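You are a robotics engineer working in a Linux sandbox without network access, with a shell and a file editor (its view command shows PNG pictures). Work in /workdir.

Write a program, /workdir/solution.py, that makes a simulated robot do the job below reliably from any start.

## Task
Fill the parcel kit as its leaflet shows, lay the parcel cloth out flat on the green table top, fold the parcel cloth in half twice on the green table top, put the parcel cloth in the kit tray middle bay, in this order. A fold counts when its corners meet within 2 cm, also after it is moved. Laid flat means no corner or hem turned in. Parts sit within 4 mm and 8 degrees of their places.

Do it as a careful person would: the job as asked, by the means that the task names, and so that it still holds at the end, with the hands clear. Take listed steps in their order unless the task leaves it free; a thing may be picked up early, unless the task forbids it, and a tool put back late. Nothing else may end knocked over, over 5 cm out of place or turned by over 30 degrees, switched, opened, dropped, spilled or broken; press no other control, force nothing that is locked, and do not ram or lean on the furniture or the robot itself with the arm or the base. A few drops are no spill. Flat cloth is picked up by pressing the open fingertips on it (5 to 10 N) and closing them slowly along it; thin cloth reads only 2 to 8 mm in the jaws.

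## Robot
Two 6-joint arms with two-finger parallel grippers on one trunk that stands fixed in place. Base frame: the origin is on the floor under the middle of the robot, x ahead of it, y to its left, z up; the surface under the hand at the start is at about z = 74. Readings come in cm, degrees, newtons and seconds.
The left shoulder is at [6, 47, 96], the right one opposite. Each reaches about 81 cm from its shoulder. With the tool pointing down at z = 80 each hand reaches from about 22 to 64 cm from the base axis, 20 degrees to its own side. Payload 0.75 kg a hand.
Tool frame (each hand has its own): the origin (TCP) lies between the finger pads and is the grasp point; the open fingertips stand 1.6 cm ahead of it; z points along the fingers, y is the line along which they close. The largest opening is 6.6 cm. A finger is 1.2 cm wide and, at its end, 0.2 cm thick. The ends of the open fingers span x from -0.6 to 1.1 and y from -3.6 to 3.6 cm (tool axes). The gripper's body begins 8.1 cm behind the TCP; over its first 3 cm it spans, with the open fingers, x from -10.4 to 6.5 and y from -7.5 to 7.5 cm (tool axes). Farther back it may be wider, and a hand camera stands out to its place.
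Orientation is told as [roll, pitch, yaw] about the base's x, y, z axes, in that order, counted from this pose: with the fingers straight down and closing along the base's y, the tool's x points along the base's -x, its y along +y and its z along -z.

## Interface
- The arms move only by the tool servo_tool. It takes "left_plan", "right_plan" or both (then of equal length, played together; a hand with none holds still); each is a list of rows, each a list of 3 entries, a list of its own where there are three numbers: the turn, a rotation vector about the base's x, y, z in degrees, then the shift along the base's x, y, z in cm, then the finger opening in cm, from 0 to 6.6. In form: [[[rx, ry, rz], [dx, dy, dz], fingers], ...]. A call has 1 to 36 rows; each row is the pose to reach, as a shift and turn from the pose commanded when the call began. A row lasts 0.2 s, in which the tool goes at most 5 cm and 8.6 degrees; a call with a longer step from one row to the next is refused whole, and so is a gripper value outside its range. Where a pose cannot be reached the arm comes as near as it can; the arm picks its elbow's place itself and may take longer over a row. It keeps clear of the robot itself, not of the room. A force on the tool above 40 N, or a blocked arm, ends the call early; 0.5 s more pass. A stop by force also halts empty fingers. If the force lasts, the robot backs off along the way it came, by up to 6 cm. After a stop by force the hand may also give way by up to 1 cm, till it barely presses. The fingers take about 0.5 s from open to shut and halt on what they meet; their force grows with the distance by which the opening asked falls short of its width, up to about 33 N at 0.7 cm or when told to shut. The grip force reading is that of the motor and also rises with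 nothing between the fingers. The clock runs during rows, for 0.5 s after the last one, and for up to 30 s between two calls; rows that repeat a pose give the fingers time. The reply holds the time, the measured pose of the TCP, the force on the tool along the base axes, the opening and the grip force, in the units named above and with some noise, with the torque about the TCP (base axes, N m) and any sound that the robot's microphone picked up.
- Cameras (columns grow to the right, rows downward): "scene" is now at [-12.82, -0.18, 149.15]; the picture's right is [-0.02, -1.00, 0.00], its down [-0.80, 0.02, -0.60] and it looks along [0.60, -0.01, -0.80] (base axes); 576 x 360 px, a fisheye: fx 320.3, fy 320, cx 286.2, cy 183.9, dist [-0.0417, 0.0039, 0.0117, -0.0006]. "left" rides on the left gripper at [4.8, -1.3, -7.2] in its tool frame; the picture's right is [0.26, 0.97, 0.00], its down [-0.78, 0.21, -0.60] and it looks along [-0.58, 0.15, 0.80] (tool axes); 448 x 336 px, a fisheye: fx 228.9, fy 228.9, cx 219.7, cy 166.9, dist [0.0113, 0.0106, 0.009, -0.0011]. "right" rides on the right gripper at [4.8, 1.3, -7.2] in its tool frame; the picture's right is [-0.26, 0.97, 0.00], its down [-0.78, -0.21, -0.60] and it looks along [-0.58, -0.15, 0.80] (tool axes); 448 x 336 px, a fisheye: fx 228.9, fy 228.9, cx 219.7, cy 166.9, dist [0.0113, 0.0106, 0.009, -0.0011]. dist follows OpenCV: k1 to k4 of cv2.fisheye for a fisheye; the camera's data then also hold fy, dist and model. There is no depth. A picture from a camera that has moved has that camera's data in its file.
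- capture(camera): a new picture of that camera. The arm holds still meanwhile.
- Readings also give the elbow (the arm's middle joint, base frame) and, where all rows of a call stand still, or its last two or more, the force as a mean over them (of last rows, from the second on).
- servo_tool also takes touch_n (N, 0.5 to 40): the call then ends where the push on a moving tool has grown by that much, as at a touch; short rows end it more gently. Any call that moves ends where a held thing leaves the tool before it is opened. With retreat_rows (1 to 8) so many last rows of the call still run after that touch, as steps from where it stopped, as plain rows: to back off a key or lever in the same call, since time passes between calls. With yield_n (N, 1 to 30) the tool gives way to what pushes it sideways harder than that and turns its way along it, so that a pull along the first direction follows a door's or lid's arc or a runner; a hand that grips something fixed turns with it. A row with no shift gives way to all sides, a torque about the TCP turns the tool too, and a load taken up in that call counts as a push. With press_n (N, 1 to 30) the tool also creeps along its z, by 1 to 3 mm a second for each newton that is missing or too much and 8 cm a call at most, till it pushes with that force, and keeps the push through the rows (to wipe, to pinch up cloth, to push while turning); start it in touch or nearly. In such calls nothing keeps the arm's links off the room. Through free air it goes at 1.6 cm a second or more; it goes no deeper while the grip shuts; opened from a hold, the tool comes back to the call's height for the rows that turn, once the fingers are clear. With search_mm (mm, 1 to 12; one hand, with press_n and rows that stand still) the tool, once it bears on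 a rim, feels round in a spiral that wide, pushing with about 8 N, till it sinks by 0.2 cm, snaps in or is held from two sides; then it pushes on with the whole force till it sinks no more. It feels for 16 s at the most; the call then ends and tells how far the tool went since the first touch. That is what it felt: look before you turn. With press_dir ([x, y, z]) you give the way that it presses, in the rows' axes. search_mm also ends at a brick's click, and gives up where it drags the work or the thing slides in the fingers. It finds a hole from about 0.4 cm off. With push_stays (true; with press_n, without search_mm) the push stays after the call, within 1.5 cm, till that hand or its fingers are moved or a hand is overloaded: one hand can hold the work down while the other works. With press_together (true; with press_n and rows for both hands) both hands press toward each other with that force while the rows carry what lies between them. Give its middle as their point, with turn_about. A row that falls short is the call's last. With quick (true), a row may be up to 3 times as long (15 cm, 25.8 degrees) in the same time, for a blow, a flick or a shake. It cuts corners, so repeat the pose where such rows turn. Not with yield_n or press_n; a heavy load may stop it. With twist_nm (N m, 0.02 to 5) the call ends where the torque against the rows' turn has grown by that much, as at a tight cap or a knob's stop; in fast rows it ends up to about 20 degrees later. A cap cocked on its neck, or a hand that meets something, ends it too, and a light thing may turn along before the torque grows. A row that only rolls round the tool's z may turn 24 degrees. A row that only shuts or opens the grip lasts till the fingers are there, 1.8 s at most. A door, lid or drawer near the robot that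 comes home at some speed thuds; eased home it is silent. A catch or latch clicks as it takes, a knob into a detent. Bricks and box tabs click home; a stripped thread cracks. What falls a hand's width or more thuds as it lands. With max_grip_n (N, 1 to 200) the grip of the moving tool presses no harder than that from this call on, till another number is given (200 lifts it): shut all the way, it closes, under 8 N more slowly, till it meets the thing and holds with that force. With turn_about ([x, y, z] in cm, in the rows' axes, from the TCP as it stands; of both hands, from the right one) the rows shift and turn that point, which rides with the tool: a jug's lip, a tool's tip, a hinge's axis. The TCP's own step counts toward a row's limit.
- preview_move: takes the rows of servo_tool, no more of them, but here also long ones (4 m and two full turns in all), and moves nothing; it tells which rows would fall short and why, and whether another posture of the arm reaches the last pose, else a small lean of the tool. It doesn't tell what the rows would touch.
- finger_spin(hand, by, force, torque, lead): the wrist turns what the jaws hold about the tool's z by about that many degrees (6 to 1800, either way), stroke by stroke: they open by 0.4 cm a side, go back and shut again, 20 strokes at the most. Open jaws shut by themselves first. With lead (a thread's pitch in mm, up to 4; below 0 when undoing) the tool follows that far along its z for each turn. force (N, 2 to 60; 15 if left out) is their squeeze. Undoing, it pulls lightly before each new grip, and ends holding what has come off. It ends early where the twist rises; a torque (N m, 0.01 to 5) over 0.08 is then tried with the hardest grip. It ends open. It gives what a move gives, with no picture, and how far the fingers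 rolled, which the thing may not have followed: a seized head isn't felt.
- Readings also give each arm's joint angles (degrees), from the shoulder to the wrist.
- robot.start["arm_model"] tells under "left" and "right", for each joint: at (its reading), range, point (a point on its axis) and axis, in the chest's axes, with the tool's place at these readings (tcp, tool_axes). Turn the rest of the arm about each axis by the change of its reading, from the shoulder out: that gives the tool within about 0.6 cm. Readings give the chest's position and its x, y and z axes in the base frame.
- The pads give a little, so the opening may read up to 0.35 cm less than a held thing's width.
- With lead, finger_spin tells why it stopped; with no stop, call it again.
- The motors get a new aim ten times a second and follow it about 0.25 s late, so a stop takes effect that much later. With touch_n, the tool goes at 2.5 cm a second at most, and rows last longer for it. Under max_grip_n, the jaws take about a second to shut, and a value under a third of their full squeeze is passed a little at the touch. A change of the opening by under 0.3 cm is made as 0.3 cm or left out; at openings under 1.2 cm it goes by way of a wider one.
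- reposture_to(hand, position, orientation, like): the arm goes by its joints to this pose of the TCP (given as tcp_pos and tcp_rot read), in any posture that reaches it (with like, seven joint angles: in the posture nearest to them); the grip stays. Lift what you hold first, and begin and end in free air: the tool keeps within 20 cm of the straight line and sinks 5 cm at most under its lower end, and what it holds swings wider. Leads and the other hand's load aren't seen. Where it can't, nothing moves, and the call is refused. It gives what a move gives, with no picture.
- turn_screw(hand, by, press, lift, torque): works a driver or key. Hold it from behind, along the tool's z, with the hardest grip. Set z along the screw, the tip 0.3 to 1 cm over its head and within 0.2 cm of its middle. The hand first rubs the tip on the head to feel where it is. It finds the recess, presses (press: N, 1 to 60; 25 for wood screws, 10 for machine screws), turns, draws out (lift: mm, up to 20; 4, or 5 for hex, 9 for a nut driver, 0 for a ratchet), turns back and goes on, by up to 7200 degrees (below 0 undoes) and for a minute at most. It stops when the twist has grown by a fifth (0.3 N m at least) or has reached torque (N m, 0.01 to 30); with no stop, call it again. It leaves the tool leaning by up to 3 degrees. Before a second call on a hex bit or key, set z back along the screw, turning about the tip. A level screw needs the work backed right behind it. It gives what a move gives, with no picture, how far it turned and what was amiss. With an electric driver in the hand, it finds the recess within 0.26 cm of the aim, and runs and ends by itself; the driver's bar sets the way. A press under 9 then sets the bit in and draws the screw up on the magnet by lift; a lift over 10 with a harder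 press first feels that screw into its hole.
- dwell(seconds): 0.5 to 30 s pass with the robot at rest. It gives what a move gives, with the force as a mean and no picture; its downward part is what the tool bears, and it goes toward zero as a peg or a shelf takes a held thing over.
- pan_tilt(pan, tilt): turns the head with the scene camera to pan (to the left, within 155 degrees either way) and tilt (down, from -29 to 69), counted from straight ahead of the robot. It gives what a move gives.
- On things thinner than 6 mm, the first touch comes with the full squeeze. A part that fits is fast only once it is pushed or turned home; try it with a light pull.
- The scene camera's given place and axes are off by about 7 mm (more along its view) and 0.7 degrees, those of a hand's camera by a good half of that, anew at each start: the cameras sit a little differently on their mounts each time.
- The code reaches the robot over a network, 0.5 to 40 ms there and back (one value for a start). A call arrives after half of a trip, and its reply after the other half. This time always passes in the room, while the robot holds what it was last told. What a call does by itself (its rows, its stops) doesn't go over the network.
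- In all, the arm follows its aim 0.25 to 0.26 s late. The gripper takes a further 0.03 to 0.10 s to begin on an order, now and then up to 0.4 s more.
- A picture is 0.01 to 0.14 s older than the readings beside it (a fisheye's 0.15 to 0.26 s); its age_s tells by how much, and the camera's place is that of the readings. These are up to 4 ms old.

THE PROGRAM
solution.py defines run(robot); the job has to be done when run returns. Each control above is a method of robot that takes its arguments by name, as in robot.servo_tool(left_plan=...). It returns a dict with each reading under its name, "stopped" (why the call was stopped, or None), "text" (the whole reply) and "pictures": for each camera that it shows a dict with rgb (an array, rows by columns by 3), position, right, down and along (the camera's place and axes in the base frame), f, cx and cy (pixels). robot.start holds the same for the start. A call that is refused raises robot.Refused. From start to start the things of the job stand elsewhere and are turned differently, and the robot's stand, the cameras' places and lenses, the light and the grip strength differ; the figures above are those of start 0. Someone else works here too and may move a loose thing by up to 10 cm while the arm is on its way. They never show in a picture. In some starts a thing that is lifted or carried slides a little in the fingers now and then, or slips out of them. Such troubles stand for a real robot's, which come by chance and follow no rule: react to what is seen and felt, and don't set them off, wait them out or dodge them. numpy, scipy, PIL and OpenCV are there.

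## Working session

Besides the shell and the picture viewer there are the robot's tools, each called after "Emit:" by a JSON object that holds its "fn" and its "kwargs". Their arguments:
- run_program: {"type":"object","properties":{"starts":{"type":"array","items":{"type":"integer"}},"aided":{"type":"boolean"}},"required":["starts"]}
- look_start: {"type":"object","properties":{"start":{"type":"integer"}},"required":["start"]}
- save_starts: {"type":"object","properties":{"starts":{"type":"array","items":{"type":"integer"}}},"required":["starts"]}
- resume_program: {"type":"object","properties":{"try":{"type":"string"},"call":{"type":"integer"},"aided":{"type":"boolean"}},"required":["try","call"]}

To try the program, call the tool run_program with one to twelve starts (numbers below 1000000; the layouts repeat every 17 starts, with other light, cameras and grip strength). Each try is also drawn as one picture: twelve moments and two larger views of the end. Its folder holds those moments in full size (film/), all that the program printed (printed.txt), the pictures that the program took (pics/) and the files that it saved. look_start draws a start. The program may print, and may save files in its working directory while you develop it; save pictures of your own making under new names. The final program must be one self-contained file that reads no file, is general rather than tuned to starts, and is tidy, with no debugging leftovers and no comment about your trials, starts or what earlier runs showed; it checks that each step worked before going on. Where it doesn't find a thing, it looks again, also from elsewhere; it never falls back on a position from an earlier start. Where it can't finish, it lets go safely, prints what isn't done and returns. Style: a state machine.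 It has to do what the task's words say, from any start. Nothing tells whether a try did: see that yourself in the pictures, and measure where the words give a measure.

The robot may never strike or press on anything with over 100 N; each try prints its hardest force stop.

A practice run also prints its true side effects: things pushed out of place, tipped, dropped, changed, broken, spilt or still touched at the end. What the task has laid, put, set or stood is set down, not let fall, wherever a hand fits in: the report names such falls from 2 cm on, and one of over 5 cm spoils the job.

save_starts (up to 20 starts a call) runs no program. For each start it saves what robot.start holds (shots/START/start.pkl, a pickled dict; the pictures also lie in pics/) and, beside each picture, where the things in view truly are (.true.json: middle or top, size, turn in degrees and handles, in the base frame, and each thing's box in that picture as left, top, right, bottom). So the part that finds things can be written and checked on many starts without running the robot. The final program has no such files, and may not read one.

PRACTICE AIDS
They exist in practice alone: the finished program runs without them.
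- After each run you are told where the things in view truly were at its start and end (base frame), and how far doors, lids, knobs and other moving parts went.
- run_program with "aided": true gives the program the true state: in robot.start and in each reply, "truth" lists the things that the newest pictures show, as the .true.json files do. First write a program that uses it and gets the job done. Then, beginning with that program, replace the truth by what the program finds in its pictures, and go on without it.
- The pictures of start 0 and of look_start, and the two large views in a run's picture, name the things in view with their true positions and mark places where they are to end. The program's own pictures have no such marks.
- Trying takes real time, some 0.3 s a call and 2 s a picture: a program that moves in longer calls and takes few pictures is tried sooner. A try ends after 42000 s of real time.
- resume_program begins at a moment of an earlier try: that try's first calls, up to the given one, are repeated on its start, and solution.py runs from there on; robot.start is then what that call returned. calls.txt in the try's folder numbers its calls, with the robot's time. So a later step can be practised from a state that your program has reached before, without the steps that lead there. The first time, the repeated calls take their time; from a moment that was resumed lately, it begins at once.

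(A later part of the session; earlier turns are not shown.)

```bash
cd /workdir; cat src/d_rig.py; cat src/e_outline.py
```

```text
# ---------------------------------------------------------------- the robot in its room

class Thing:
    """Something on the table or in a hand; T is None while its place is not known."""

    def __init__(self, shape, T=None):
        self.shape, self.T, self.placed = shape, T, False
        self.handled = 0

    def distance(self, points):
        return self.shape.distance(apply(inv(self.T), points))

    @property
    def middle(self):
        return apply(self.T, self.shape.length / 2 * Z) if isinstance(self.shape, Part) else pos(self.T)

    @property
    def top(self):
        return TABLE + (27 if self.shape is LEAFLET else 10)

    @property
    def standing(self):
        return self.T[2, 2] > 0.9


class Rig:
    """Moves the arms clear of what is known to stand about, and takes pictures."""

    def __init__(self, robot):
        self.robot = robot
        self.arms = self.left, self.right = [Arm(name, robot.start) for name in ("left", "right")]
        self.things = []
        self.calibration = self.reference = None

    def other(self, arm):
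        return self.left if arm is self.right else self.right

    def call(self, name, **arguments):
        try:
            reply = getattr(self.robot, name)(**arguments)
        except self.robot.Refused as refusal:
            raise Retry(f"{name} was refused: {refusal}")
        dbg.STATE['n'] += 1; dbg.STATE['t'] = reply.get('time', dbg.STATE['t']); dbg.STATE['truth'] = reply.get('truth') or dbg.STATE.get('truth')  # DBG
        if reply.get('stopped'): log('stopped', reply['stopped'][:110])  # DBG
        if "left_tcp_pos" in reply:
            for arm in self.arms:
                arm.read(reply)
                if reply.get("stopped"):
                    arm.resync()
        return reply

    # ------------------------------------------------------------ moving

    def follow(self, paths, free=True, openings=None, cloth=None, **options):
        """Plays joint paths together, the fingers going evenly to any openings; free: nothing is to be touched.

        With cloth ("held" or "pressed") the move goes on after a finger has lost touch with it.
        """
        count = max(len(path) for path in paths.values()) + 1
        grips = {arm: np.full(count, arm.grip) for arm in paths}
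        for arm, opening in (openings or {}).items():
            arm.grip = opening
            grips[arm] = np.interp(np.arange(count), (-1, count - 2), (arm.width, opening)).clip(0, OPEN)
        paths = {arm: np.vstack([path] + [path[-1]] * (count - len(path))) for arm, path in paths.items()}
        plans = {arm: arm.commands(path) for arm, path in paths.items()}
        starts, done, shortfalls = {arm: arm.joints for arm in paths}, 0, 0
        while done < count:
            rows = {arm: self.rows(arm, poses[done:done + 36], grips[arm][done:]) for arm, poses in plans.items()}
            length = min(len(r) for r in rows.values())
            reply = self.call("servo_tool", **{arm.name + "_plan": r[:length] for arm, r in rows.items()}, **options)
            slip = cloth and re.search(r"row (\d+).*left the tool", reply["stopped"] or "")
            if slip:
                for arm in paths if cloth == "pressed" else ():
                    arm.command = arm.fk(arm.q)
                done += max(1, min(int(slip[1]), length - 1))
                continue
            if reply["stopped"]:
                return reply["stopped"]
            for arm, r in rows.items():
                spin, shift, _ = r[length - 1]
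                arm.command = pose(pos(arm.command) + shift, rot(spin) @ arm.command[:3, :3])
            if any(norm(pos(arm.command) - pos(arm.fk(arm.q))) > 5 for arm in paths):
                for arm in paths:
                    arm.resync()
                shortfalls += 1
                log('short', done, length, count, [arm.tcp for arm in paths])  # DBG
                if not cloth or shortfalls > 8:
                    return "the arm fell short"
                gaps = sum(norm(pos(poses[done:done + length]) - pos(arm.command)) for arm, poses in plans.items())
                length = min(gaps.argmin() + 2, count - done - 1)
            done += length
        for arm, path in paths.items():
            if free:
                arm.learn(path[-1] - (path[-4] if count > 3 else starts[arm]))
        return None

    @staticmethod
    def rows(arm, poses, grips):
        """Servo rows to as many of these poses as one call can take."""
        rows, last = [], np.zeros(6)
        for T, grip in zip(poses, grips):
            row = np.r_[rotvec(T[:3, :3] @ arm.command[:3, :3].T), pos(T) - pos(arm.command)]
            excess = max(norm(row[:3] - last[:3]) / 8.4, norm(row[3:] - last[3:]) / 4.9)
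            if excess > 1 and rows:
                break
            last = row / max(excess, 1)
            rows.append([last[:3].tolist(), last[3:].tolist(), float(grip)])
        return rows

    def must(self, paths, **options):
        stopped = self.follow(paths, **options)
        if stopped:
            raise Retry(f"a move was stopped: {stopped}")

    def slide(self, arm, *poses, step=3.0, **options):
        """Moves the tool straight through these poses."""
        self.must({arm: self.way(arm, poses, step)}, **options)

    @staticmethod
    def way(arm, poses, step):
        path = np.vstack([arm.line(A, B, step) for A, B in zip([arm.tcp, *poses], poses)])
        if np.abs(np.diff(np.vstack([arm.joints, path]), axis=0)).max() > 40:
            raise Retry(f"the {arm.name} arm cannot go that way")
        return path

    def glide(self, stops, step=2.0, **options):
        """Moves the tools in step with each other, each straight through its list of poses."""
        stops = {arm: [arm.tcp, *poses] for arm, poses in stops.items()}
        legs = {arm: [(A, pos(B) - pos(A), rotvec(B[:3, :3] @ A[:3, :3].T)) for A, B in zip(poses, poses[1:])]
                for arm, poses in stops.items()}
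        rows = np.max([[max(norm(shift) / step, norm(spin) / 6, 1e-3) for _, shift, spin in own]
                       for own in legs.values()], 0)
        ends = np.r_[0, np.cumsum(rows)]
        moments = np.interp(eased(ends[-1]) * ends[-1], ends, np.arange(len(ends)))
        paths = {}
        for arm, own in legs.items():
            index = np.minimum(moments.astype(int), len(own) - 1)
            poses = [pose(pos(own[k][0]) + s * own[k][1], rot(s * own[k][2]) @ own[k][0][:3, :3])
                     for k, s in zip(index, moments - index)]
            paths[arm] = arm.ik(np.array(poses))[0]
            if np.abs(np.diff(np.vstack([arm.joints, paths[arm]]), axis=0)).max() > 40:
                raise Retry(f"the {arm.name} arm cannot go that way")
        self.must(paths, **options)

    def settle(self, arm, T, point=(0, 0, 0), within=0.06):
        """Corrects the last bit, until this point of the tool is over its place at T."""
        for _ in range(4):
            miss = apply(arm.tcp, point) - apply(T, point)
            log('settle', miss) if VERBOSE else 0  # DBG
            if norm(miss * (1, 1, 0.3)) < within:
                return
            self.must({arm: arm.ik(T)[0][None]})

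    def fingers(self, openings, force=200, step=OPEN):
        """Opens or shuts the fingers by so many cm a row; tells whether nothing stopped them."""
        for attempt in range(3):
            count = int(np.ceil(max(abs(opening - arm.width) for arm, opening in openings.items()) / step))
            plans = {}
            for arm, opening in openings.items():
                arm.grip = float(np.clip(opening, 0, OPEN))
                widths = np.r_[np.linspace(min(arm.width, OPEN), arm.grip, count + 1)[1:], arm.grip].clip(0)
                plans[arm.name + "_plan"] = [[[0, 0, 0], [0, 0, 0], width] for width in widths.tolist()]
            if not self.call("servo_tool", max_grip_n=force, **plans)["stopped"]:
                return attempt == 0
        raise Retry("the fingers keep being stopped")

    # ------------------------------------------------------------ keeping clear

    def clearance(self, arm, poses, opening=None, ignore=(), alone=False, loaded=False):
        """For each tool pose, the arm's least distance from the things, the stand and the other arm."""
        centres, radii = arm.balls(poses, max(arm.width, arm.grip) if opening is None else opening)
        allowance = 2.0 * (radii == 0)
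        if loaded and arm.load:
            skin = arm.load.shape.skin
            centres = np.concatenate([centres, apply(poses @ arm.held, skin)], -2)
            radii, allowance = (np.r_[values, np.zeros(len(skin))] for values in (radii, allowance))
        above = (centres[..., 2] - radii - TABLE + allowance).min(-1)
        gaps = box_distance(centres - np.mean(STAND, 0), (STAND[1] - STAND[0]) / 2)
        carried = [a.load for a in self.arms]
        for thing in self.things:
            if thing.T is not None and thing not in ignore and thing not in carried:
                near = centres[..., 2] - radii < thing.top + 4
                gaps[near] = np.minimum(gaps[near], thing.distance(centres[near]))
        least = np.minimum((gaps - radii).min(-1), above)
        other = self.other(arm)
        if not alone and norm(pos(other.tcp) - pos(other.park)) > 8:
            least = np.minimum(least, apart((centres, radii), other.balls(other.tcp, other.width)))
        return least

    def effort(self, arm, poses, starts, opening, ignore):
        """What it costs to bring the tool from starts to poses; infinite where it cannot."""
        (q, margin), (q_start, margin_start) = arm.ik(poses), arm.ik(starts)
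        margin = np.minimum(margin, margin_start)
        able = (margin > 1) & (np.abs(q - q_start).max(-1) < 60)
        gaps = np.full(len(poses), np.inf)
        for share in (0,) if starts is poses else (0, 0.25, 1):
            if able.any():
                ways = shifted(poses[able], share * (pos(starts) - pos(poses))[able])
                gaps[able] = np.minimum(gaps[able], self.clearance(arm, ways, opening, ignore, alone=True))
                able &= gaps > 0.05
        return np.where(able, 1.2 * np.maximum(0, 1.8 - gaps) ** 2 + np.maximum(0, 1 - margin / 10)
                        + np.abs(q[:, 5] - arm.joints[5]) / 250, np.inf)

    def route(self, arm, goal, ignore=()):
        """A joint path to the goal that keeps clear of everything."""
        here, end = arm.tcp, arm.ik(goal)[0]
        ends = self.clearance(arm, np.array([here, goal]), ignore=ignore, loaded=True)

        def raised(T, height):
            inward = np.arange(0, 13, 2)[:, None] * unit((arm.shoulder - pos(T)) * (1, 1, 0))
            poses = shifted(T, (max(0, height - T[2, 3]) * Z + inward) * (height > T[2, 3]))
            return poses[(arm.ik(poses)[1] > -1).argmax()]

        def ways():
            yield arm.sweep(arm.joints, end)
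            middles = [None] + [arm.ik(pose(arm.shoulder + turn(2, yaw) @ (out, 0, up), tool(yaw)))[0]
                                for out, up in ((28, 8), (22, 14)) for yaw in
                                heading(pos(np.array([here, goal])) - arm.shoulder)]
            for middle, height in itertools.product(middles, (89, 94, 99, 104, 110)):
                A, B = raised(here, height), raised(goal, height)
                stops, margins = arm.ik(np.array([A, B]))
                if margins.min() > -2:
                    stops = stops if middle is None else [stops[0], middle, stops[1]]
                    yield np.vstack([arm.line(here, A)] * int(A[2, 3] > here[2, 3])
                                    + [arm.sweep(a, b) for a, b in zip(stops, stops[1:])]
                                    + [arm.line(B, goal)] * int(B[2, 3] > goal[2, 3]))

        best = (-np.inf, None)
        for path in ways():
            fine = np.vstack([path, (path + np.vstack([arm.joints, path[:-1]])) / 2])
            poses = arm.fk(fine)
            wanted = np.minimum(3.0, np.min([gap + 0.12 * norm(pos(poses) - pos(T))
                                             for gap, T in zip(ends, (here, goal))], 0))
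            spare = (self.clearance(arm, poses, ignore=ignore, loaded=True) - wanted).min()
            if spare > -0.3:
                return path
            best = max(best, (spare, path), key=lambda entry: entry[0])
        log('route: tight', best[0], ends, here, goal)  # DBG
        if best[0] < -1.5:
            raise Retry(f"no free way for the {arm.name} arm")
        return best[1]

    def go(self, arm, goal, ignore=()):
        self.must({arm: self.route(arm, goal, ignore)})

    def go_all(self, goals):
        """Moves the arms to their goals, together where their ways keep apart."""
        if len(goals) == 2:
            try:
                paths = {arm: self.route(arm, goal) for arm, goal in goals.items()}
            except Retry:
                paths = None
            if paths:
                rows = np.arange(max(map(len, paths.values())))
                balls = [arm.balls(arm.fk(path[np.minimum(rows, len(path) - 1)]), OPEN) for arm, path in paths.items()]
                if apart(*balls).min() > 3:
                    return self.must(paths)
        for arm in sorted(goals, key=lambda a: -self.clearance(a, goals[a][None])[0]):
            self.go(arm, goals[arm])

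    def rise(self, arm):
        """Lifts the tool out from among the things."""
        T = arm.tcp
        if T[2, 3] < 88:
            way = unit(Z - T[:3, 2]) * (90 - T[2, 3])
            self.follow({arm: self.way(arm, [shifted(T, way)], 2.0)})

    def park(self, *arms):
        self.go_all({arm: arm.park for arm in arms if norm(pos(arm.tcp) - pos(arm.park)) > 3})

    # ------------------------------------------------------------ looking

    def picture(self, arm=None):
        """A view from this arm's camera, or from the head."""
        name = arm.name if arm else "scene"
        picture = self.call("capture", camera=name)["pictures"][name]
        if arm:
            view = View(picture, arm.tcp @ arm.mount, self.reference)
            view.arm, view.q = arm, arm.q
            view.hide_fingers(arm.tcp, arm.width)
            if arm.width > OPEN - 0.2:
                arm.sight = copy.copy(view)
                view.hidden = view.hidden.copy()
        else:
            self.calibration = self.calibration or Calibration(self.arms, camera_pose(picture))
            view = View(picture, self.calibration.scene, self.reference)
            self.reference = view.reference
        for seen in self.arms:
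            if seen is not arm:
                centres, radii = seen.balls(seen.tcp, seen.width)
                view.hide_balls(centres, np.maximum(radii, 0.5))
        return view

    def viewpoint(self, arm, target, distance, yaws=range(-165, 181, 15), pitches=(15, 0, 30, -15, -30, -45),
                  rolls=(0,), points=None):
        """A tool pose from which the camera has the target, and most of the points, in the free part of its picture."""
        angles = mesh(yaws, pitches, rolls)
        R = tool(*angles.T)
        poses = pose(target - R @ (distance * unit(np.array([-0.25, 0, 1])) + pos(arm.mount)), R)
        q, margin = arm.ik(poses)
        cost = (np.abs(q - arm.joints).max(1) / 90 + np.abs(angles[:, 1] - pitches[0]) / 30
                + 100 * (margin < 3) + 100 * (self.clearance(arm, poses, loaded=True) < 3))
        for k in np.flatnonzero(cost < 100) if points is not None else ():
            arm.sight.frame = poses[k] @ arm.mount
            cost[k] += 20 * (1 - arm.sight.sees(points).mean())
        return poses[cost.argmin()] if cost.min() < 100 else None


def apart(one, two):
    """The least gap between two sets of balls."""
    (a, ra), (b, rb) = one, two
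    square = (a * a).sum(-1)[..., None] + (b * b).sum(-1)[..., None, :] - 2 * a @ np.swapaxes(b, -1, -2)
    return (np.sqrt(np.maximum(square, 0)) - ra[:, None] - rb).min((-1, -2))


# ---------------------------------------------------------------- seeing the cloth

LONG, SHORT = 41.5, 29.1


class Corner:
    """A tip of the cloth's outline, the heading into the cloth there, and how like a free corner it is."""

    def __init__(self, point, inward, score):
        self.point, self.inward, self.score = on_table(point), inward, score


class Outline:
    """What some views show of the cloth on the table, or of its part about a spot."""

    STEP = 0.2

    def __init__(self, views, front, spot=None):
        low, high = ((0, -48), (front + 58, 40)) if spot is None else (spot[:2] - 10, spot[:2] + 10)
        chart = self.chart = Chart((max(low[0], front + 0.3), low[1]), high, self.STEP)
        total, weights = 0, 1e-6
        for view in views:
            values, seen = chart.draw(view, view.covered(), TABLE + 0.15)
            weight = seen * (view.lens[0] / norm(on_table(chart.xy) - view.eye)) ** 2 * (4 - 3 * values)
            total, weights = total + weight * values, weights + weight
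        self.values, self.seen = np.float32(total / weights), np.uint8(weights > 1e-3)
        if low[0] < front + 0.3 and len(self.values) > 8:
            self.values[:7] = np.minimum(self.values[:7], cv2.dilate(self.values[7:8], np.ones((1, 9))))
        self.mask = largest(cv2.morphologyEx(np.uint8(self.values > 0.5), cv2.MORPH_OPEN, np.ones((3, 3))), 3)
        self.area = self.mask.sum() * self.STEP ** 2
        if self.area < (25 if spot is None else 5):
            raise Retry("the cloth is not in view")
        cells = cv2.findContours(np.uint8(self.mask), cv2.RETR_EXTERNAL, cv2.CHAIN_APPROX_NONE)[0][0][:, 0, ::-1]
        rim = chart.place(np.vstack([cells, cells[:1]]))
        arcs = np.r_[0, np.cumsum(norm(np.diff(rim, axis=0)))]
        rim = np.stack([np.interp(np.arange(0, arcs[-1], self.STEP), arcs, column) for column in rim.T], -1)
        self.rim = sum(np.roll(rim, k, 0) for k in (-1, 0, 1)) / 3
        self.sure = self.at(cv2.erode(self.seen, np.ones((5, 5)), borderValue=0), self.rim) > 0
        self.middle = on_table(chart.xy[self.mask].mean(0))

    def at(self, image, points):
        return sample(image, self.chart.cell(points)[..., ::-1])

    def corners(self):
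        """The tips of the outline, the likeliest corners first."""
        rim, count = self.rim, len(self.rim)
        sides, bows, straights, gaps = [], [], [], []
        for sense in (1, -1):
            arcs = rim[(np.arange(count)[:, None] + sense * np.arange(4, 50)) % count]
            side = unit(arcs[:, 12:17].mean(1) - arcs[:, :3].mean(1))
            across = side[:, ::-1] * (1, -1)
            offsets = np.abs(((arcs - arcs[:, :3].mean(1)[:, None]) * across[:, None]).sum(-1))
            sides.append(side)
            bows.append(offsets[:, :18].max(1))
            straights.append(np.cumprod(offsets < 0.3 + 0.015 * np.arange(46), 1).mean(1))
            gaps.append(((rim - arcs[:, :3].mean(1)) * across).sum(-1))
        angles = np.degrees(np.arccos(np.clip((sides[0] * sides[1]).sum(-1), -1, 1)))
        inward = unit(sides[0] + sides[1])
        scores = (np.exp(-0.5 * ((angles - 88) / 16) ** 2) / (1 + (np.hypot(*bows) / 0.45) ** 2)
                  / (1 + (np.hypot(*gaps) / 0.35) ** 2) * (0.3 + 0.7 * np.sqrt(straights[0] * straights[1])))
        scores = np.maximum(scores * (0.12 + 0.88 * self.sure), 0.04 * (1 - angles / 160))
        scores *= self.at(np.uint8(self.mask), rim + 1.5 * inward) > 0
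        corners = []
        while scores.max() > 0.005:
            k = scores.argmax()
            corners.append(Corner(rim[k] - 0.15 * inward[k], heading(inward[k]), scores[k]))
            scores[norm(rim - rim[k]) < 3] = 0
        return corners

    def border(self, a, b, shares, reach):
        """How far the border lies to the right of the line from a to b, at these shares of it; nan where unseen."""
        steps = np.linspace(-reach, reach, 81)
        points = (a + shares[:, None] * (b - a))[:, None] + steps[:, None] * np.cross(unit(b - a), Z)
        values = self.at(self.values, points)
        inside = np.minimum.accumulate(np.maximum.accumulate(values[:, ::-1], 1)[:, ::-1], 1)
        known = (self.at(self.seen, points) > 0).all(1) & (inside[:, 0] > 0.9) & (inside[:, -1] < 0.1)
        return np.where(known, reach * (2 * inside.mean(1) - 1), np.nan)

    def between(self, a, b):
        """The share of the rim that lies between two points on it, the shorter way round."""
        share = abs(norm(self.rim - a[:2]).argmin() - norm(self.rim - b[:2]).argmin()) / len(self.rim)
        return min(share, 1 - share)

    def quad(self):
        """The corners, anticlockwise, at which the outline's four straight sides meet."""
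        corners = on_table(cv2.boxPoints(cv2.minAreaRect(np.float32(self.rim))))
        corners = corners[np.argsort(heading(corners - corners.mean(0)))]
        shares = np.linspace(0.12, 0.88, 30)
        for reach in (2.0, 0.8):
            lines = []
            for a, b in zip(corners, np.roll(corners, -1, 0)):
                ends = straight(shares, self.border(a, b, shares, reach))
                a, b = np.array([a, b]) + np.nan_to_num(ends)[:, None] * np.cross(unit(b - a), Z)
                lines.append(np.cross([*a[:2], 1], [*b[:2], 1]))
            meets = np.cross(np.roll(lines, 1, 0), lines)
            corners = on_table(meets[:, :2] / meets[:, 2:])
        return corners

    def fault(self, size, over, under, flat):
        """What keeps the outline from being a rectangle of this size, within these margins; None if nothing."""
        quad = self.quad()
        sides = norm(np.roll(quad, -1, 0) - quad)
        misses = sides - np.tile(sorted(size, reverse=bool(sides[0] > sides[1])), 2)
        polygon = np.float32(quad[:, :2])
        depths = np.array([cv2.pointPolygonTest(polygon, point, True) for point in self.rim[self.sure].tolist()])
        clear = norm(self.rim[self.sure][:, None] - polygon).min(1) > 4
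        sharp = [corner.point for corner in self.corners() if corner.score > 0.06]
        tips = [min((norm(point - corner) for point in sharp), default=np.inf) for corner in quad]
        log('shape', sides, 'area', self.area / np.prod(size), cv2.contourArea(polygon) / np.prod(size), 'depths', depths.min(), depths[clear].max(), 'tips', tips, 'sure', self.sure.mean())  # DBG
        if misses.max() > over or misses.min() < -under:
            return f"it measures {sides[::2].mean():.1f} by {sides[1::2].mean():.1f} cm"
        if max(-depths.min(), depths[clear].max()) > (1.6 if flat else 2.5):
            return "a side is not straight"
        if flat and max(tips) > 1.8:
            return "a corner is turned in"
        if flat and cv2.contourArea(polygon) < 0.945 * np.prod(size):
            return "it is wrinkled"
        return None


def straight(shares, values):
    """The values at shares 0 and 1 of a straight line through the known values, outliers left aside."""
    known = np.isfinite(values)
    if known.sum() < 4:
        return np.full(2, np.nan)
    factors, values = np.stack([1 - shares, shares], -1)[known], values[known]
    ends = np.full(2, np.median(values))
    for scale in (0.6, 0.3, 0.2, 0.2):
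        weights = 1 / (1 + ((values - factors @ ends) / scale) ** 2)
        ends = np.linalg.solve(factors.T * weights @ factors + 0.02 * np.array([[1, -1], [-1, 1]]), factors.T @ (weights * values))
    return ends
```

```bash
cd /workdir; sed -n 1,140p src/a_base.py
```

```text
## 29 Dec 01:45: 016 fold: hem between hands rolled back, leading finger in a loop dragged cloth. Building own offline cloth sim (dev/jit.py, dev/sim.py) to screen strategies.
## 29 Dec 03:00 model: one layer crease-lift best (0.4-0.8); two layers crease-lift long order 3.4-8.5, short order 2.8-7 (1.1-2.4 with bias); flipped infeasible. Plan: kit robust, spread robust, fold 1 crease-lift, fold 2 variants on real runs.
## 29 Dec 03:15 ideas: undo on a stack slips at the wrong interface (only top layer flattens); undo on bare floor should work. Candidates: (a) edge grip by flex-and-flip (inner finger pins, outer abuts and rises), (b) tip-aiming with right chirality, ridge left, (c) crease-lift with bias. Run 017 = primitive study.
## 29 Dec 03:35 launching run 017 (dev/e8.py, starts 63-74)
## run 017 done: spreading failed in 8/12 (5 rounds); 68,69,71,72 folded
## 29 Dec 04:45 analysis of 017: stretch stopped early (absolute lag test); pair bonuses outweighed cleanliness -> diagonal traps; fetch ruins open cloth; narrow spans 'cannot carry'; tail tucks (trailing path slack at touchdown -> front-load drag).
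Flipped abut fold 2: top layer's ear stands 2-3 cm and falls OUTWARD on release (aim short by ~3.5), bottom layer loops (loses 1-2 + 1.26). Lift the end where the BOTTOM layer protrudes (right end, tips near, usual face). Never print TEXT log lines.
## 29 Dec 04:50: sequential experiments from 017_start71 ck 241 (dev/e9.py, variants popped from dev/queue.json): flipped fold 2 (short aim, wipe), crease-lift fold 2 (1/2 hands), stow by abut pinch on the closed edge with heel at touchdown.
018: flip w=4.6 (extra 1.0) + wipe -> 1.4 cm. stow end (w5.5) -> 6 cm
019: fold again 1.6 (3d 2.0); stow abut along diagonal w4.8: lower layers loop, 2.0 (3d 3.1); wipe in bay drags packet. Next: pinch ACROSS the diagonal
020: fold 1.6 (3d 1.7) w/ wipe 5.0; stow ACROSS diagonal (d3.8, w6.4): 3 layers stay within 1.3, bottom layer slipped out of the jaws while hanging.
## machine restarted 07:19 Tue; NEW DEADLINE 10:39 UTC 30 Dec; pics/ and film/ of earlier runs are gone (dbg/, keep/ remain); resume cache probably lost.
## 29 Dec 08:00 final-form cloth written (smooth, fold_over, stow across). Run 021 = dev/e10.py aided, starts 75-86, real kit, stow variants across/vee/abut (2 table trials first)
## 021 result: kit 11/11; cloth 0/11 (many rounds; stow trials destroyed packets)
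## 021 start 79: dropped bottle (lying) was tracked as standing 5x -> track must compare postures; dev give_up loop bug
## 29 Dec 10:00 analysis 021: fold 1 top layer short by 1.2 (jaws 0.9) or 2.6 (jaws 0.2): mesh ~1.45, bias wrong way (move pinch +1.15 far). Stow shears stack (top protrudes 2.5) -> idea: push corner stack into the bay's corner (funnel). Creases are plastic.
Heap: true c0 always exposed (one side only 2.5-5 cm visible), false ear 5.5 cm beyond it. Clean c0+c3 => flat in 1 round. Mis-pinches leave plastic folds that persist.
## 29 Dec 10:20: CORRECTION fold 1: errors = my bias (top short ~1.2) + TUCKS of the bottom hem/corners at touchdown (76L, 84R, 86 both). Pinch itself is +-0.5 (014 data). Inherent side shear +0.9. Stow idea: OPEN pinch near closed edge (all 4 layers, width>0.55), sweep tail over the tray's rim (tuck-proof).
PLAN run 022: (1) 'draw out' heap: both fingertips press near-left/near-right lobes and drag them apart (exposes c0); (2) fold 1 bias 0, long graze; (3) fold 2 flipped vs two-hand crease-lift (swivel, lay along -x); (4) stow = press-SLIDE packet to beyond tray's far wall, abut-pinch closed edge, TOW over the rim (tips never hang). Hanging from one point splays layers.
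"""Fills the parcel kit, then lays out, folds and stows the parcel cloth.

The job is a state machine (see Job.STATES). Lengths are cm, angles degrees,
poses 4 x 4 matrices in the base frame.
"""
import copy
import itertools
import re
import sys; sys.path.insert(0, '/workdir/dev'); import dbg; from dbg import log, snap, keep  # DBG

import cv2
import numpy as np
from scipy.optimize import least_squares
from scipy.special import expit

TABLE = 74.0
X, Y, Z = np.eye(3)
DOWN = np.diag([-1.0, 1.0, -1.0])
OPEN = 6.6
TIP = 1.6
PAD = np.array([0.25, 0.0, TIP])
VERBOSE = False  # DBG


class Retry(Exception):
    """A step did not work; its state may be entered again."""


# ---------------------------------------------------------------- geometry

def rot(vector):
    return cv2.Rodrigues(np.radians(np.asarray(vector, float)))[0]


def rotvec(R):
    axis = np.array([R[2, 1] - R[1, 2], R[0, 2] - R[2, 0], R[1, 0] - R[0, 1]]) / 2
    sine, cosine = np.linalg.norm(axis), (np.trace(R) - 1) / 2
    if sine < 1e-6 and cosine < 0:
        return np.degrees(cv2.Rodrigues(np.ascontiguousarray(R))[0].ravel())
    return axis / max(sine, 1e-12) * np.degrees(np.arctan2(sine, cosine))


def turn(axis, angle):
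    """Rotation matrices about base axis 0, 1 or 2, for an angle or an array of angles."""
    a = np.radians(angle)
    i, j = (axis + 1) % 3, (axis + 2) % 3
    R = np.zeros(np.shape(a) + (3, 3))
    R[..., axis, axis] = 1
    R[..., i, i] = R[..., j, j] = np.cos(a)
    R[..., j, i] = np.sin(a)
    R[..., i, j] = -np.sin(a)
    return R


def pose(p=(0, 0, 0), R=np.eye(3)):
    p = np.asarray(p, float)
    T = np.zeros(np.broadcast_shapes(p.shape[:-1], R.shape[:-2]) + (4, 4))
    T[..., :3, :3], T[..., :3, 3], T[..., 3, 3] = R, p, 1
    return T


def inv(T):
    return np.linalg.inv(T)


def pos(T):
    return T[..., :3, 3]


def apply(T, points):
    return np.asarray(points) @ np.swapaxes(T[..., :3, :3], -1, -2) + (
        pos(T) if T.ndim == 2 else pos(T)[..., None, :])


def shifted(T, by):
    return pose(pos(T) + by, T[..., :3, :3])


def norm(v):
    return np.linalg.norm(v, axis=-1)


def unit(v):
    return v / (norm(v)[..., None] + 1e-12)


def heading(v):
    return np.degrees(np.arctan2(v[..., 1], v[..., 0]))


def wrap(angle, period=360):
    return (angle + period / 2) % period - period / 2


def on_table(xy, height=0.0):
    xy = np.asarray(xy, float)[..., :2]
    return np.concatenate([xy, np.broadcast_to(TABLE + height, xy.shape[:-1])[..., None]], -1)


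def tool(yaw, pitch=0.0, roll=0.0):
    """Tool orientation; a positive pitch raises the hand camera's side."""
    return turn(2, yaw) @ turn(1, pitch) @ turn(0, roll) @ DOWN


def swing(a, b):
    """The shortest rotation that takes direction a to direction b."""
    axis = np.cross(a, b)
    return rot(unit(axis) * np.degrees(np.arctan2(norm(axis), a @ b)))


def mesh(*axes):
    return np.stack(np.meshgrid(*axes, indexing="ij"), -1).reshape(-1, len(axes))


def around(centre, radius, step):
    span = np.arange(-round(radius / step), round(radius / step) + 1) * step
    offsets = mesh(span, span)
    return np.asarray(centre)[:2] + offsets[norm(offsets) <= radius + 1e-6]


# ---------------------------------------------------------------- one arm

def finger_points(opening, depths):
    """Corners and mid-sides of both wedge-shaped fingers at these tool z."""
    points = []
    for z in depths:
        back = TIP - z
        low, high = max(-0.6 - 0.33 * back, -3.0), min(1.1 + 0.35 * back, 3.5)
        thick = min(0.2 + 0.42 * back, 3.8)
        points.append(mesh(np.linspace(low, high, 3 + int(back / 2)), opening / 2 + np.array([0, thick]), [z]))
    one = np.vstack(points)
    return one, one * [1, -1, 1]


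def lowest_tip(poses, opening=0.0):
    return apply(poses, mesh((-0.6, 1.1), (-opening / 2, opening / 2), [TIP]))[..., 2].min(-1)


def backed(poses, distance):
    return poses @ pose(-distance * Z)
```

```bash
cd /workdir; sed -n 140,327p src/a_base.py; grep -n "class Tray" -A42 src/b_vision.py; grep -n "class Heap" -A22 src/b_vision.py
```

```text
    return poses @ pose(-distance * Z)


class Arm:
    """Kinematics, shape, calibration and servo state of one arm."""

    BODY = np.array([[x, y, -9.2, 2.4] for x in (-1.3, 1.3) for y in (-5.6, -2.8, 0, 2.8, 5.6)]
                    + [[-8.6, 0, -11.3, 3.0], [-5.0, 0, -12.0, 1.8], [5.2, 0, -7.9, 2.0]]
                    + [[0, 0, z, 4.0] for z in (-13.5, -17.0, -20.5)])

    def __init__(self, name, start):
        model = start["arm_model"][name]
        points, at = np.array(model["point"]), np.array(model["at"])
        self.name = name
        self.sign = np.sign(model["axis"][0][2])
        self.shoulder = points[1] + start["chest position"]
        upper = points[3] - points[1]
        self.lengths = norm(np.array([upper, points[5] - points[3], model["tcp"] - points[5]]))
        outward = upper @ turn(2, self.sign * at[0])[:, 0]
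        self.crank = np.degrees(np.arctan2(outward, upper[2])) - at[1]
        self.low, self.high = np.array(model["range"])[[0, 1, 3, 4, 5, 6]].T + [[3], [-3]]
        self.low[[0, 2, 3, 4]], self.high[[0, 2, 3]] = (-100, 21, -110, 13), (110, 160, 110)
        self.offsets = np.zeros(6)
        self.read(start)
        mount = inv(self.fk(self.q)) @ camera_pose(start["pictures"][name])
        self.mount = pose((4.83, 1.28 * np.sign(mount[1, 3]), -7.25), mount[:3, :3])
        self.command = pose(np.array(start[name + "_tcp_pos"]) + 0.9 * Z, DOWN)
        self.grip = OPEN
        self.load = self.held = self.taken = self.sight = None
        self.verified = False
        self.leads = np.zeros(6)
        # Per joint: friction's dead band, sag per N m of weight, and what else it trails by just here.
        self.trail = np.array([[0.23, 0.43, 0.43, 0.14, 0.11, 0.38], [0, 0.14, 0.15, 0.9, 0.9, 0], [0] * 6])
        self.doubt = np.diag(np.r_[[0.3] * 6, 0.25 * self.trail[0], [0, 0.04, 0.04, 0.4, 0.4, 0.4], [0.1] * 6] ** 2)
        self.park = pose([24, 58 * np.sign(self.shoulder[1]), 106], tool(20 * np.sign(self.shoulder[1])))

    def read(self, reply):
        roll, pitch, yaw = reply[self.name + "_tcp_rot"]
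        self.q = self.ik(pose(reply[self.name + "_tcp_pos"], tool(yaw, pitch, roll)))[0]
        self.width = reply[self.name + "_gripper_width"]
        self.force = np.array(reply[self.name + "_contact_force"])

    @property
    def joints(self):
        return self.q + self.offsets

    @property
    def tcp(self):
        return self.fk(self.joints)

    def chain(self, q):
        """Elbow, wrist and tool pose."""
        yaw = turn(2, self.sign * q[..., 0])
        elbow = self.shoulder + self.lengths[0] * (yaw @ turn(1, q[..., 1] + self.crank))[..., 2]
        forearm = yaw @ turn(1, q[..., 1] + q[..., 2])
        wrist = elbow + self.lengths[1] * forearm[..., 2]
        R = forearm @ turn(2, self.sign * q[..., 3]) @ turn(1, q[..., 4]) @ turn(2, self.sign * q[..., 5])
        return elbow, wrist, pose(wrist + self.lengths[2] * R[..., 2], R)

    def fk(self, q):
        return self.chain(q)[2]

    def ik(self, T):
        """Joint angles, and how many degrees they keep from their limits (below 0: out of reach)."""
        upper, fore, hand = self.lengths
        wrist = pos(T) - hand * T[..., :3, 2] - self.shoulder
        cosine = (norm(wrist) ** 2 - upper ** 2 - fore ** 2) / (2 * upper * fore)
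        bend = np.arccos(np.clip(cosine, -1, 1))
        lean = (np.arctan2(norm(wrist[..., :2]), wrist[..., 2])
                - np.arctan2(fore * np.sin(bend), upper + fore * np.cos(bend)))
        yaw, lean, bend = heading(wrist), np.degrees(lean), np.degrees(bend)
        M = np.swapaxes(turn(2, yaw) @ turn(1, lean + bend), -1, -2) @ T[..., :3, :3]
        q = np.stack([self.sign * yaw, lean - self.crank, bend + self.crank,
                      self.sign * heading(M[..., :, 2]),
                      np.degrees(np.arccos(np.clip(M[..., 2, 2], -1, 1))),
                      self.sign * np.degrees(np.arctan2(M[..., 2, 1], -M[..., 2, 0]))], -1)
        return q, np.minimum(q - self.offsets - self.low, self.high + self.offsets - q).min(-1)

    def balls(self, T, opening):
        """Centres and radii of balls that cover the arm with its tool at T."""
        fingers = np.vstack(finger_points(opening, (TIP, 0.7, -0.3, -1.5, -3.0, -4.5, -6.0)))
        elbow, wrist, _ = self.chain(self.ik(T)[0])
        share = np.linspace(0, 1, 7)[:, None]
        links = [a[..., None, :] * (1 - share) + b[..., None, :] * share
                 for a, b in ((wrist, elbow), (elbow, (elbow + self.shoulder) / 2))]
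        centres = np.concatenate([apply(T, np.vstack([fingers, self.BODY[:, :3]]))] + links, -2)
        return centres, np.r_[np.zeros(len(fingers)), self.BODY[:, 3], [4.0] * 14]

    def hand(self, T):
        """The balls that cover the open hand alone."""
        centres, radii = self.balls(T, OPEN)
        return centres[:-14], radii[:-14]

    def line(self, A, B, step=3.0):
        """Joint angles along the straight way from A to B, with gentle ends."""
        spin = rotvec(B[:3, :3] @ A[:3, :3].T)
        shares = eased(max(norm(pos(B) - pos(A)) / step, norm(spin) / min(6.5, 4 * step)))
        return self.ik(np.array([pose(pos(A) + s * (pos(B) - pos(A)), rot(s * spin) @ A[:3, :3]) for s in shares]))[0]

    def sweep(self, a, b):
        """Joint angles along the straight way from joint angles a to b."""
        T = self.fk(np.linspace(a, b, 13))
        spins = [norm(rotvec(R)) for R in T[1:, :3, :3] @ T[:-1, :3, :3].swapaxes(1, 2)]
        rows = 12 * max(norm(np.diff(pos(T), axis=0)).max() / 3.8, max(spins) / 6.5)
        return a + eased(rows)[:, None] * (b - a)

    def weight(self, q):
        """The torque of the arm's weight on each joint."""
        elbow, wrist, T = self.chain(q)
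        yaw = turn(2, self.sign * q[..., 0])
        forearm = yaw @ turn(1, q[..., 1] + q[..., 2])
        masses = (((self.shoulder + elbow) / 2, 0.8), ((elbow + wrist) / 2, 0.73), (wrist, 0.12),
                  (apply(T, [[-0.5, 0, -11]])[..., 0, :], 0.75))
        joints = ((yaw[..., 1], self.shoulder, 0), (yaw[..., 1], elbow, 1), (self.sign * forearm[..., 2], wrist, 3),
                  ((forearm @ turn(2, self.sign * q[..., 3]))[..., 1], wrist, 3), (self.sign * T[..., :3, 2], wrist, 3))
        torques = [sum(-0.0981 * mass * np.cross(axis, centre - point)[..., 2] for centre, mass in masses[first:])
                   for axis, point, first in joints]
        return np.stack([0 * torques[0]] + torques, -1)

    def pressing(self, q, force):
        """The joint angles to aim at so that the tool, held up at q, presses straight down."""
        levers = np.degrees(self.fk(q + 0.01 * np.eye(6))[:, 2, 3] - self.fk(q)[2, 3])
        return q - force * levers * self.trail[1]

    def commands(self, path):
        """The poses to command for a path, leading each joint by what it trails."""
        moves = np.diff(np.vstack([self.joints, path]), axis=0)
        leads = np.sign(moves) * (np.abs(moves) > 0.012)
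        for k in range(1, len(path)):
            if not moves[k].any():
                leads[k] = leads[k - 1]
        if np.abs(moves).sum(0).max() < 1:
            leads *= np.where(leads * self.leads < 0, 0.65, 1)
        self.leads = leads[-1]
        share = np.exp(-np.abs(moves).sum(0).max() / 40)
        kept = np.r_[np.ones(18), [share] * 6]
        self.trail[2] *= share
        self.doubt = self.doubt * np.outer(kept, kept) + (1 - share ** 2) * np.diag(
            np.r_[np.zeros(6), 0.15 * self.trail[0], np.zeros(6), [0.11] * 6] ** 2)
        band, sag, rest = self.trail
        return self.fk(path - self.offsets + leads * band - sag * self.weight(path) - rest)

    def learn(self, moved):
        """Updates the supposed command and the trailing from where a free move came to rest."""
        q = self.ik(self.command)[0]
        slopes = [(self.ik(nudged(self.command, 0.01 * e))[0] - q) / 0.01 for e in np.eye(6)]
        factors = np.array([-np.sign(self.leads), self.weight(self.joints), np.ones(6)])
        H = np.hstack([np.array(slopes).T] + [np.diag(f) for f in factors])
        noise = np.diag(np.where((self.leads * moved > 0.03) & (np.abs(self.leads) == 1), 0.05, 1.5 * self.trail[0]) ** 2)
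        miss = self.q - q - (factors * self.trail).sum(0)
        spread = H @ self.doubt @ H.T + noise
        log('learn', self.name, miss, 'band', self.trail[0], 'sag', self.trail[1], 'F', self.force) if VERBOSE else 0  # DBG
        if miss @ inv(spread) @ miss > 60:
            log('learn: outlier', self.name, miss)  # DBG
            self.command = self.fk(q + miss)
            self.distrust()
            return
        gain = self.doubt @ H.T @ inv(spread)
        self.command = nudged(self.command, gain[:6] @ miss)
        self.trail += (gain[6:] @ miss).reshape(3, 6)
        self.trail[0] = np.clip(self.trail[0], 0.02, 1.0)
        self.doubt += np.diag([1e-5] * 6 + [1e-4] * 6 + [0] * 6 + [3e-4] * 6) - gain @ H @ self.doubt

    def resync(self):
        """After a stop the command is only known to be near the reading."""
        self.command = self.fk(self.q - self.trail[1] * self.weight(self.joints))
        self.distrust()

    def distrust(self):
        self.doubt[:6], self.doubt[:, :6] = 0, 0
        self.doubt[:6, :6] = np.diag([1.5] * 3 + [0.8] * 3) ** 2


def nudged(T, by):
    return pose(pos(T) + by[3:], T[:3, :3] @ rot(by[:3]))


def eased(rows):
    """Shares of a way that takes so many rows at full speed, slower at both ends."""
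    steps = np.r_[0.45, np.ones(int(np.ceil(max(rows - 1.2, 0)))), 0.55, 0.2]
    return np.cumsum(steps) / steps.sum()


def camera_pose(picture):
    u, _, v = np.linalg.svd(np.array([picture["right"], picture["down"], picture["along"]], float).T)
    return pose(picture["position"], u @ v)


265:class Tray(Slab):
266-    name = "kit tray"
267-    materials = ("wood",)
268-    half = np.array([12.9, 15.6, 1.5])
269-    top = TABLE + 3
270-    SIDE_BAY = 12.57
271-    MIDDLE_BAY = (12.5, 9.45)
272-    FLOOR = -2.6
273-
274-    def __init__(self):
275-        self.lines = np.vstack(box_edges(0, 12.75, 15.45, 1, 0.6)
276-                               + [line_edge((-12, s * 9.7), (12, s * 9.7), (0, s)) for s in (1, -1)])
277-
278-    def distance(self, points):
279-        bay = box_distance(points - (50 + self.FLOOR) * Z, (*self.MIDDLE_BAY, 50))
280-        return np.maximum(super().distance(points), -bay)
281-
282-    def pieces(self):
283-        """The corners of convex pieces that cover it when it is filled."""
284-        return [mesh((-12.9, 12.9), (-15.6, 15.6), (-3, 0)), mesh((-11, 11), (-14.3, 14.3), (0, 6.6))]
285-
286-    def pattern(self, xy):
287-        beyond = (np.abs(xy) - self.half[:2]).max(-1)
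288-        return np.where(beyond < -2, 0.1, np.where(beyond < 0, 1.0, np.where(beyond < 1.5, -1.0, 0.0)))
289-
290-    def respond(self, view, T, profile, width):
291-        """How much each place along each profile looks like the bright top of a thin wall."""
292-        gap = np.clip(np.round(0.55 * width), 3, 9).astype(int)
293-        middle = (profile(-1) + profile(0) + profile(1)) / 3
294-        a, b = (middle[..., :2].sum(-1) - profile(s * gap)[..., :2].sum(-1) for s in (1, -1))
295-        woody = (middle[..., 0] > 1.08 * middle[..., 1]) & (middle[..., 1] > 1.12 * middle[..., 2])
296-        return woody * np.sqrt(np.maximum(0.8 * np.minimum(a, b) + 0.1 * (a + b), 0) / 12)
297-
298-
299-class Leaflet:
300-    """A board that leans back on a prop; its origin is the middle of its lower edge."""
301-    name = "leaflet"
302-    WIDTH, DEPTH, TOP = 42.0, 19.3, np.array([13.2, 0.0, 26.5])
303-
304-    def distance(self, points):
305-        return np.max([points @ np.cross(unit(self.TOP), Y), points[..., 0] - self.DEPTH,
306-                       box_distance(points[..., 1:], (self.WIDTH / 2, self.TOP[2]))], 0)
307-
336:class Heap:
337-    """The cloth as a soft obstacle, from its mask on a chart."""
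338-    name = "parcel cloth"
339-
340-    def __init__(self, chart, mask):
341-        outside, inside = (cv2.distanceTransform(np.uint8(m), cv2.DIST_L2, 5) for m in (~mask, mask))
342-        self.chart, self.gaps = chart, np.float32(chart.step * (outside - inside))
343-
344-    def distance(self, points):
345-        gaps = sample(self.gaps, self.chart.cell(points)[..., ::-1])
346-        above = points[..., 2] - TABLE - np.clip(-1.2 * gaps, 0, 5.5)
347-        return np.where(gaps > 0, np.hypot(gaps, above), above) + 0.5
348-
349-
350-class Part:
351-    """A slim part along z, its origin in its foot, made of convex pieces.
352-
353-    A piece is (materials, [(z, radius), ...]); grip is the height at which it is held;
354-    akin are the materials that it resembles in some light, and label those that its first piece may show.
355-    """
356-
357-    squeeze, give = 14, 0.6
358-
```

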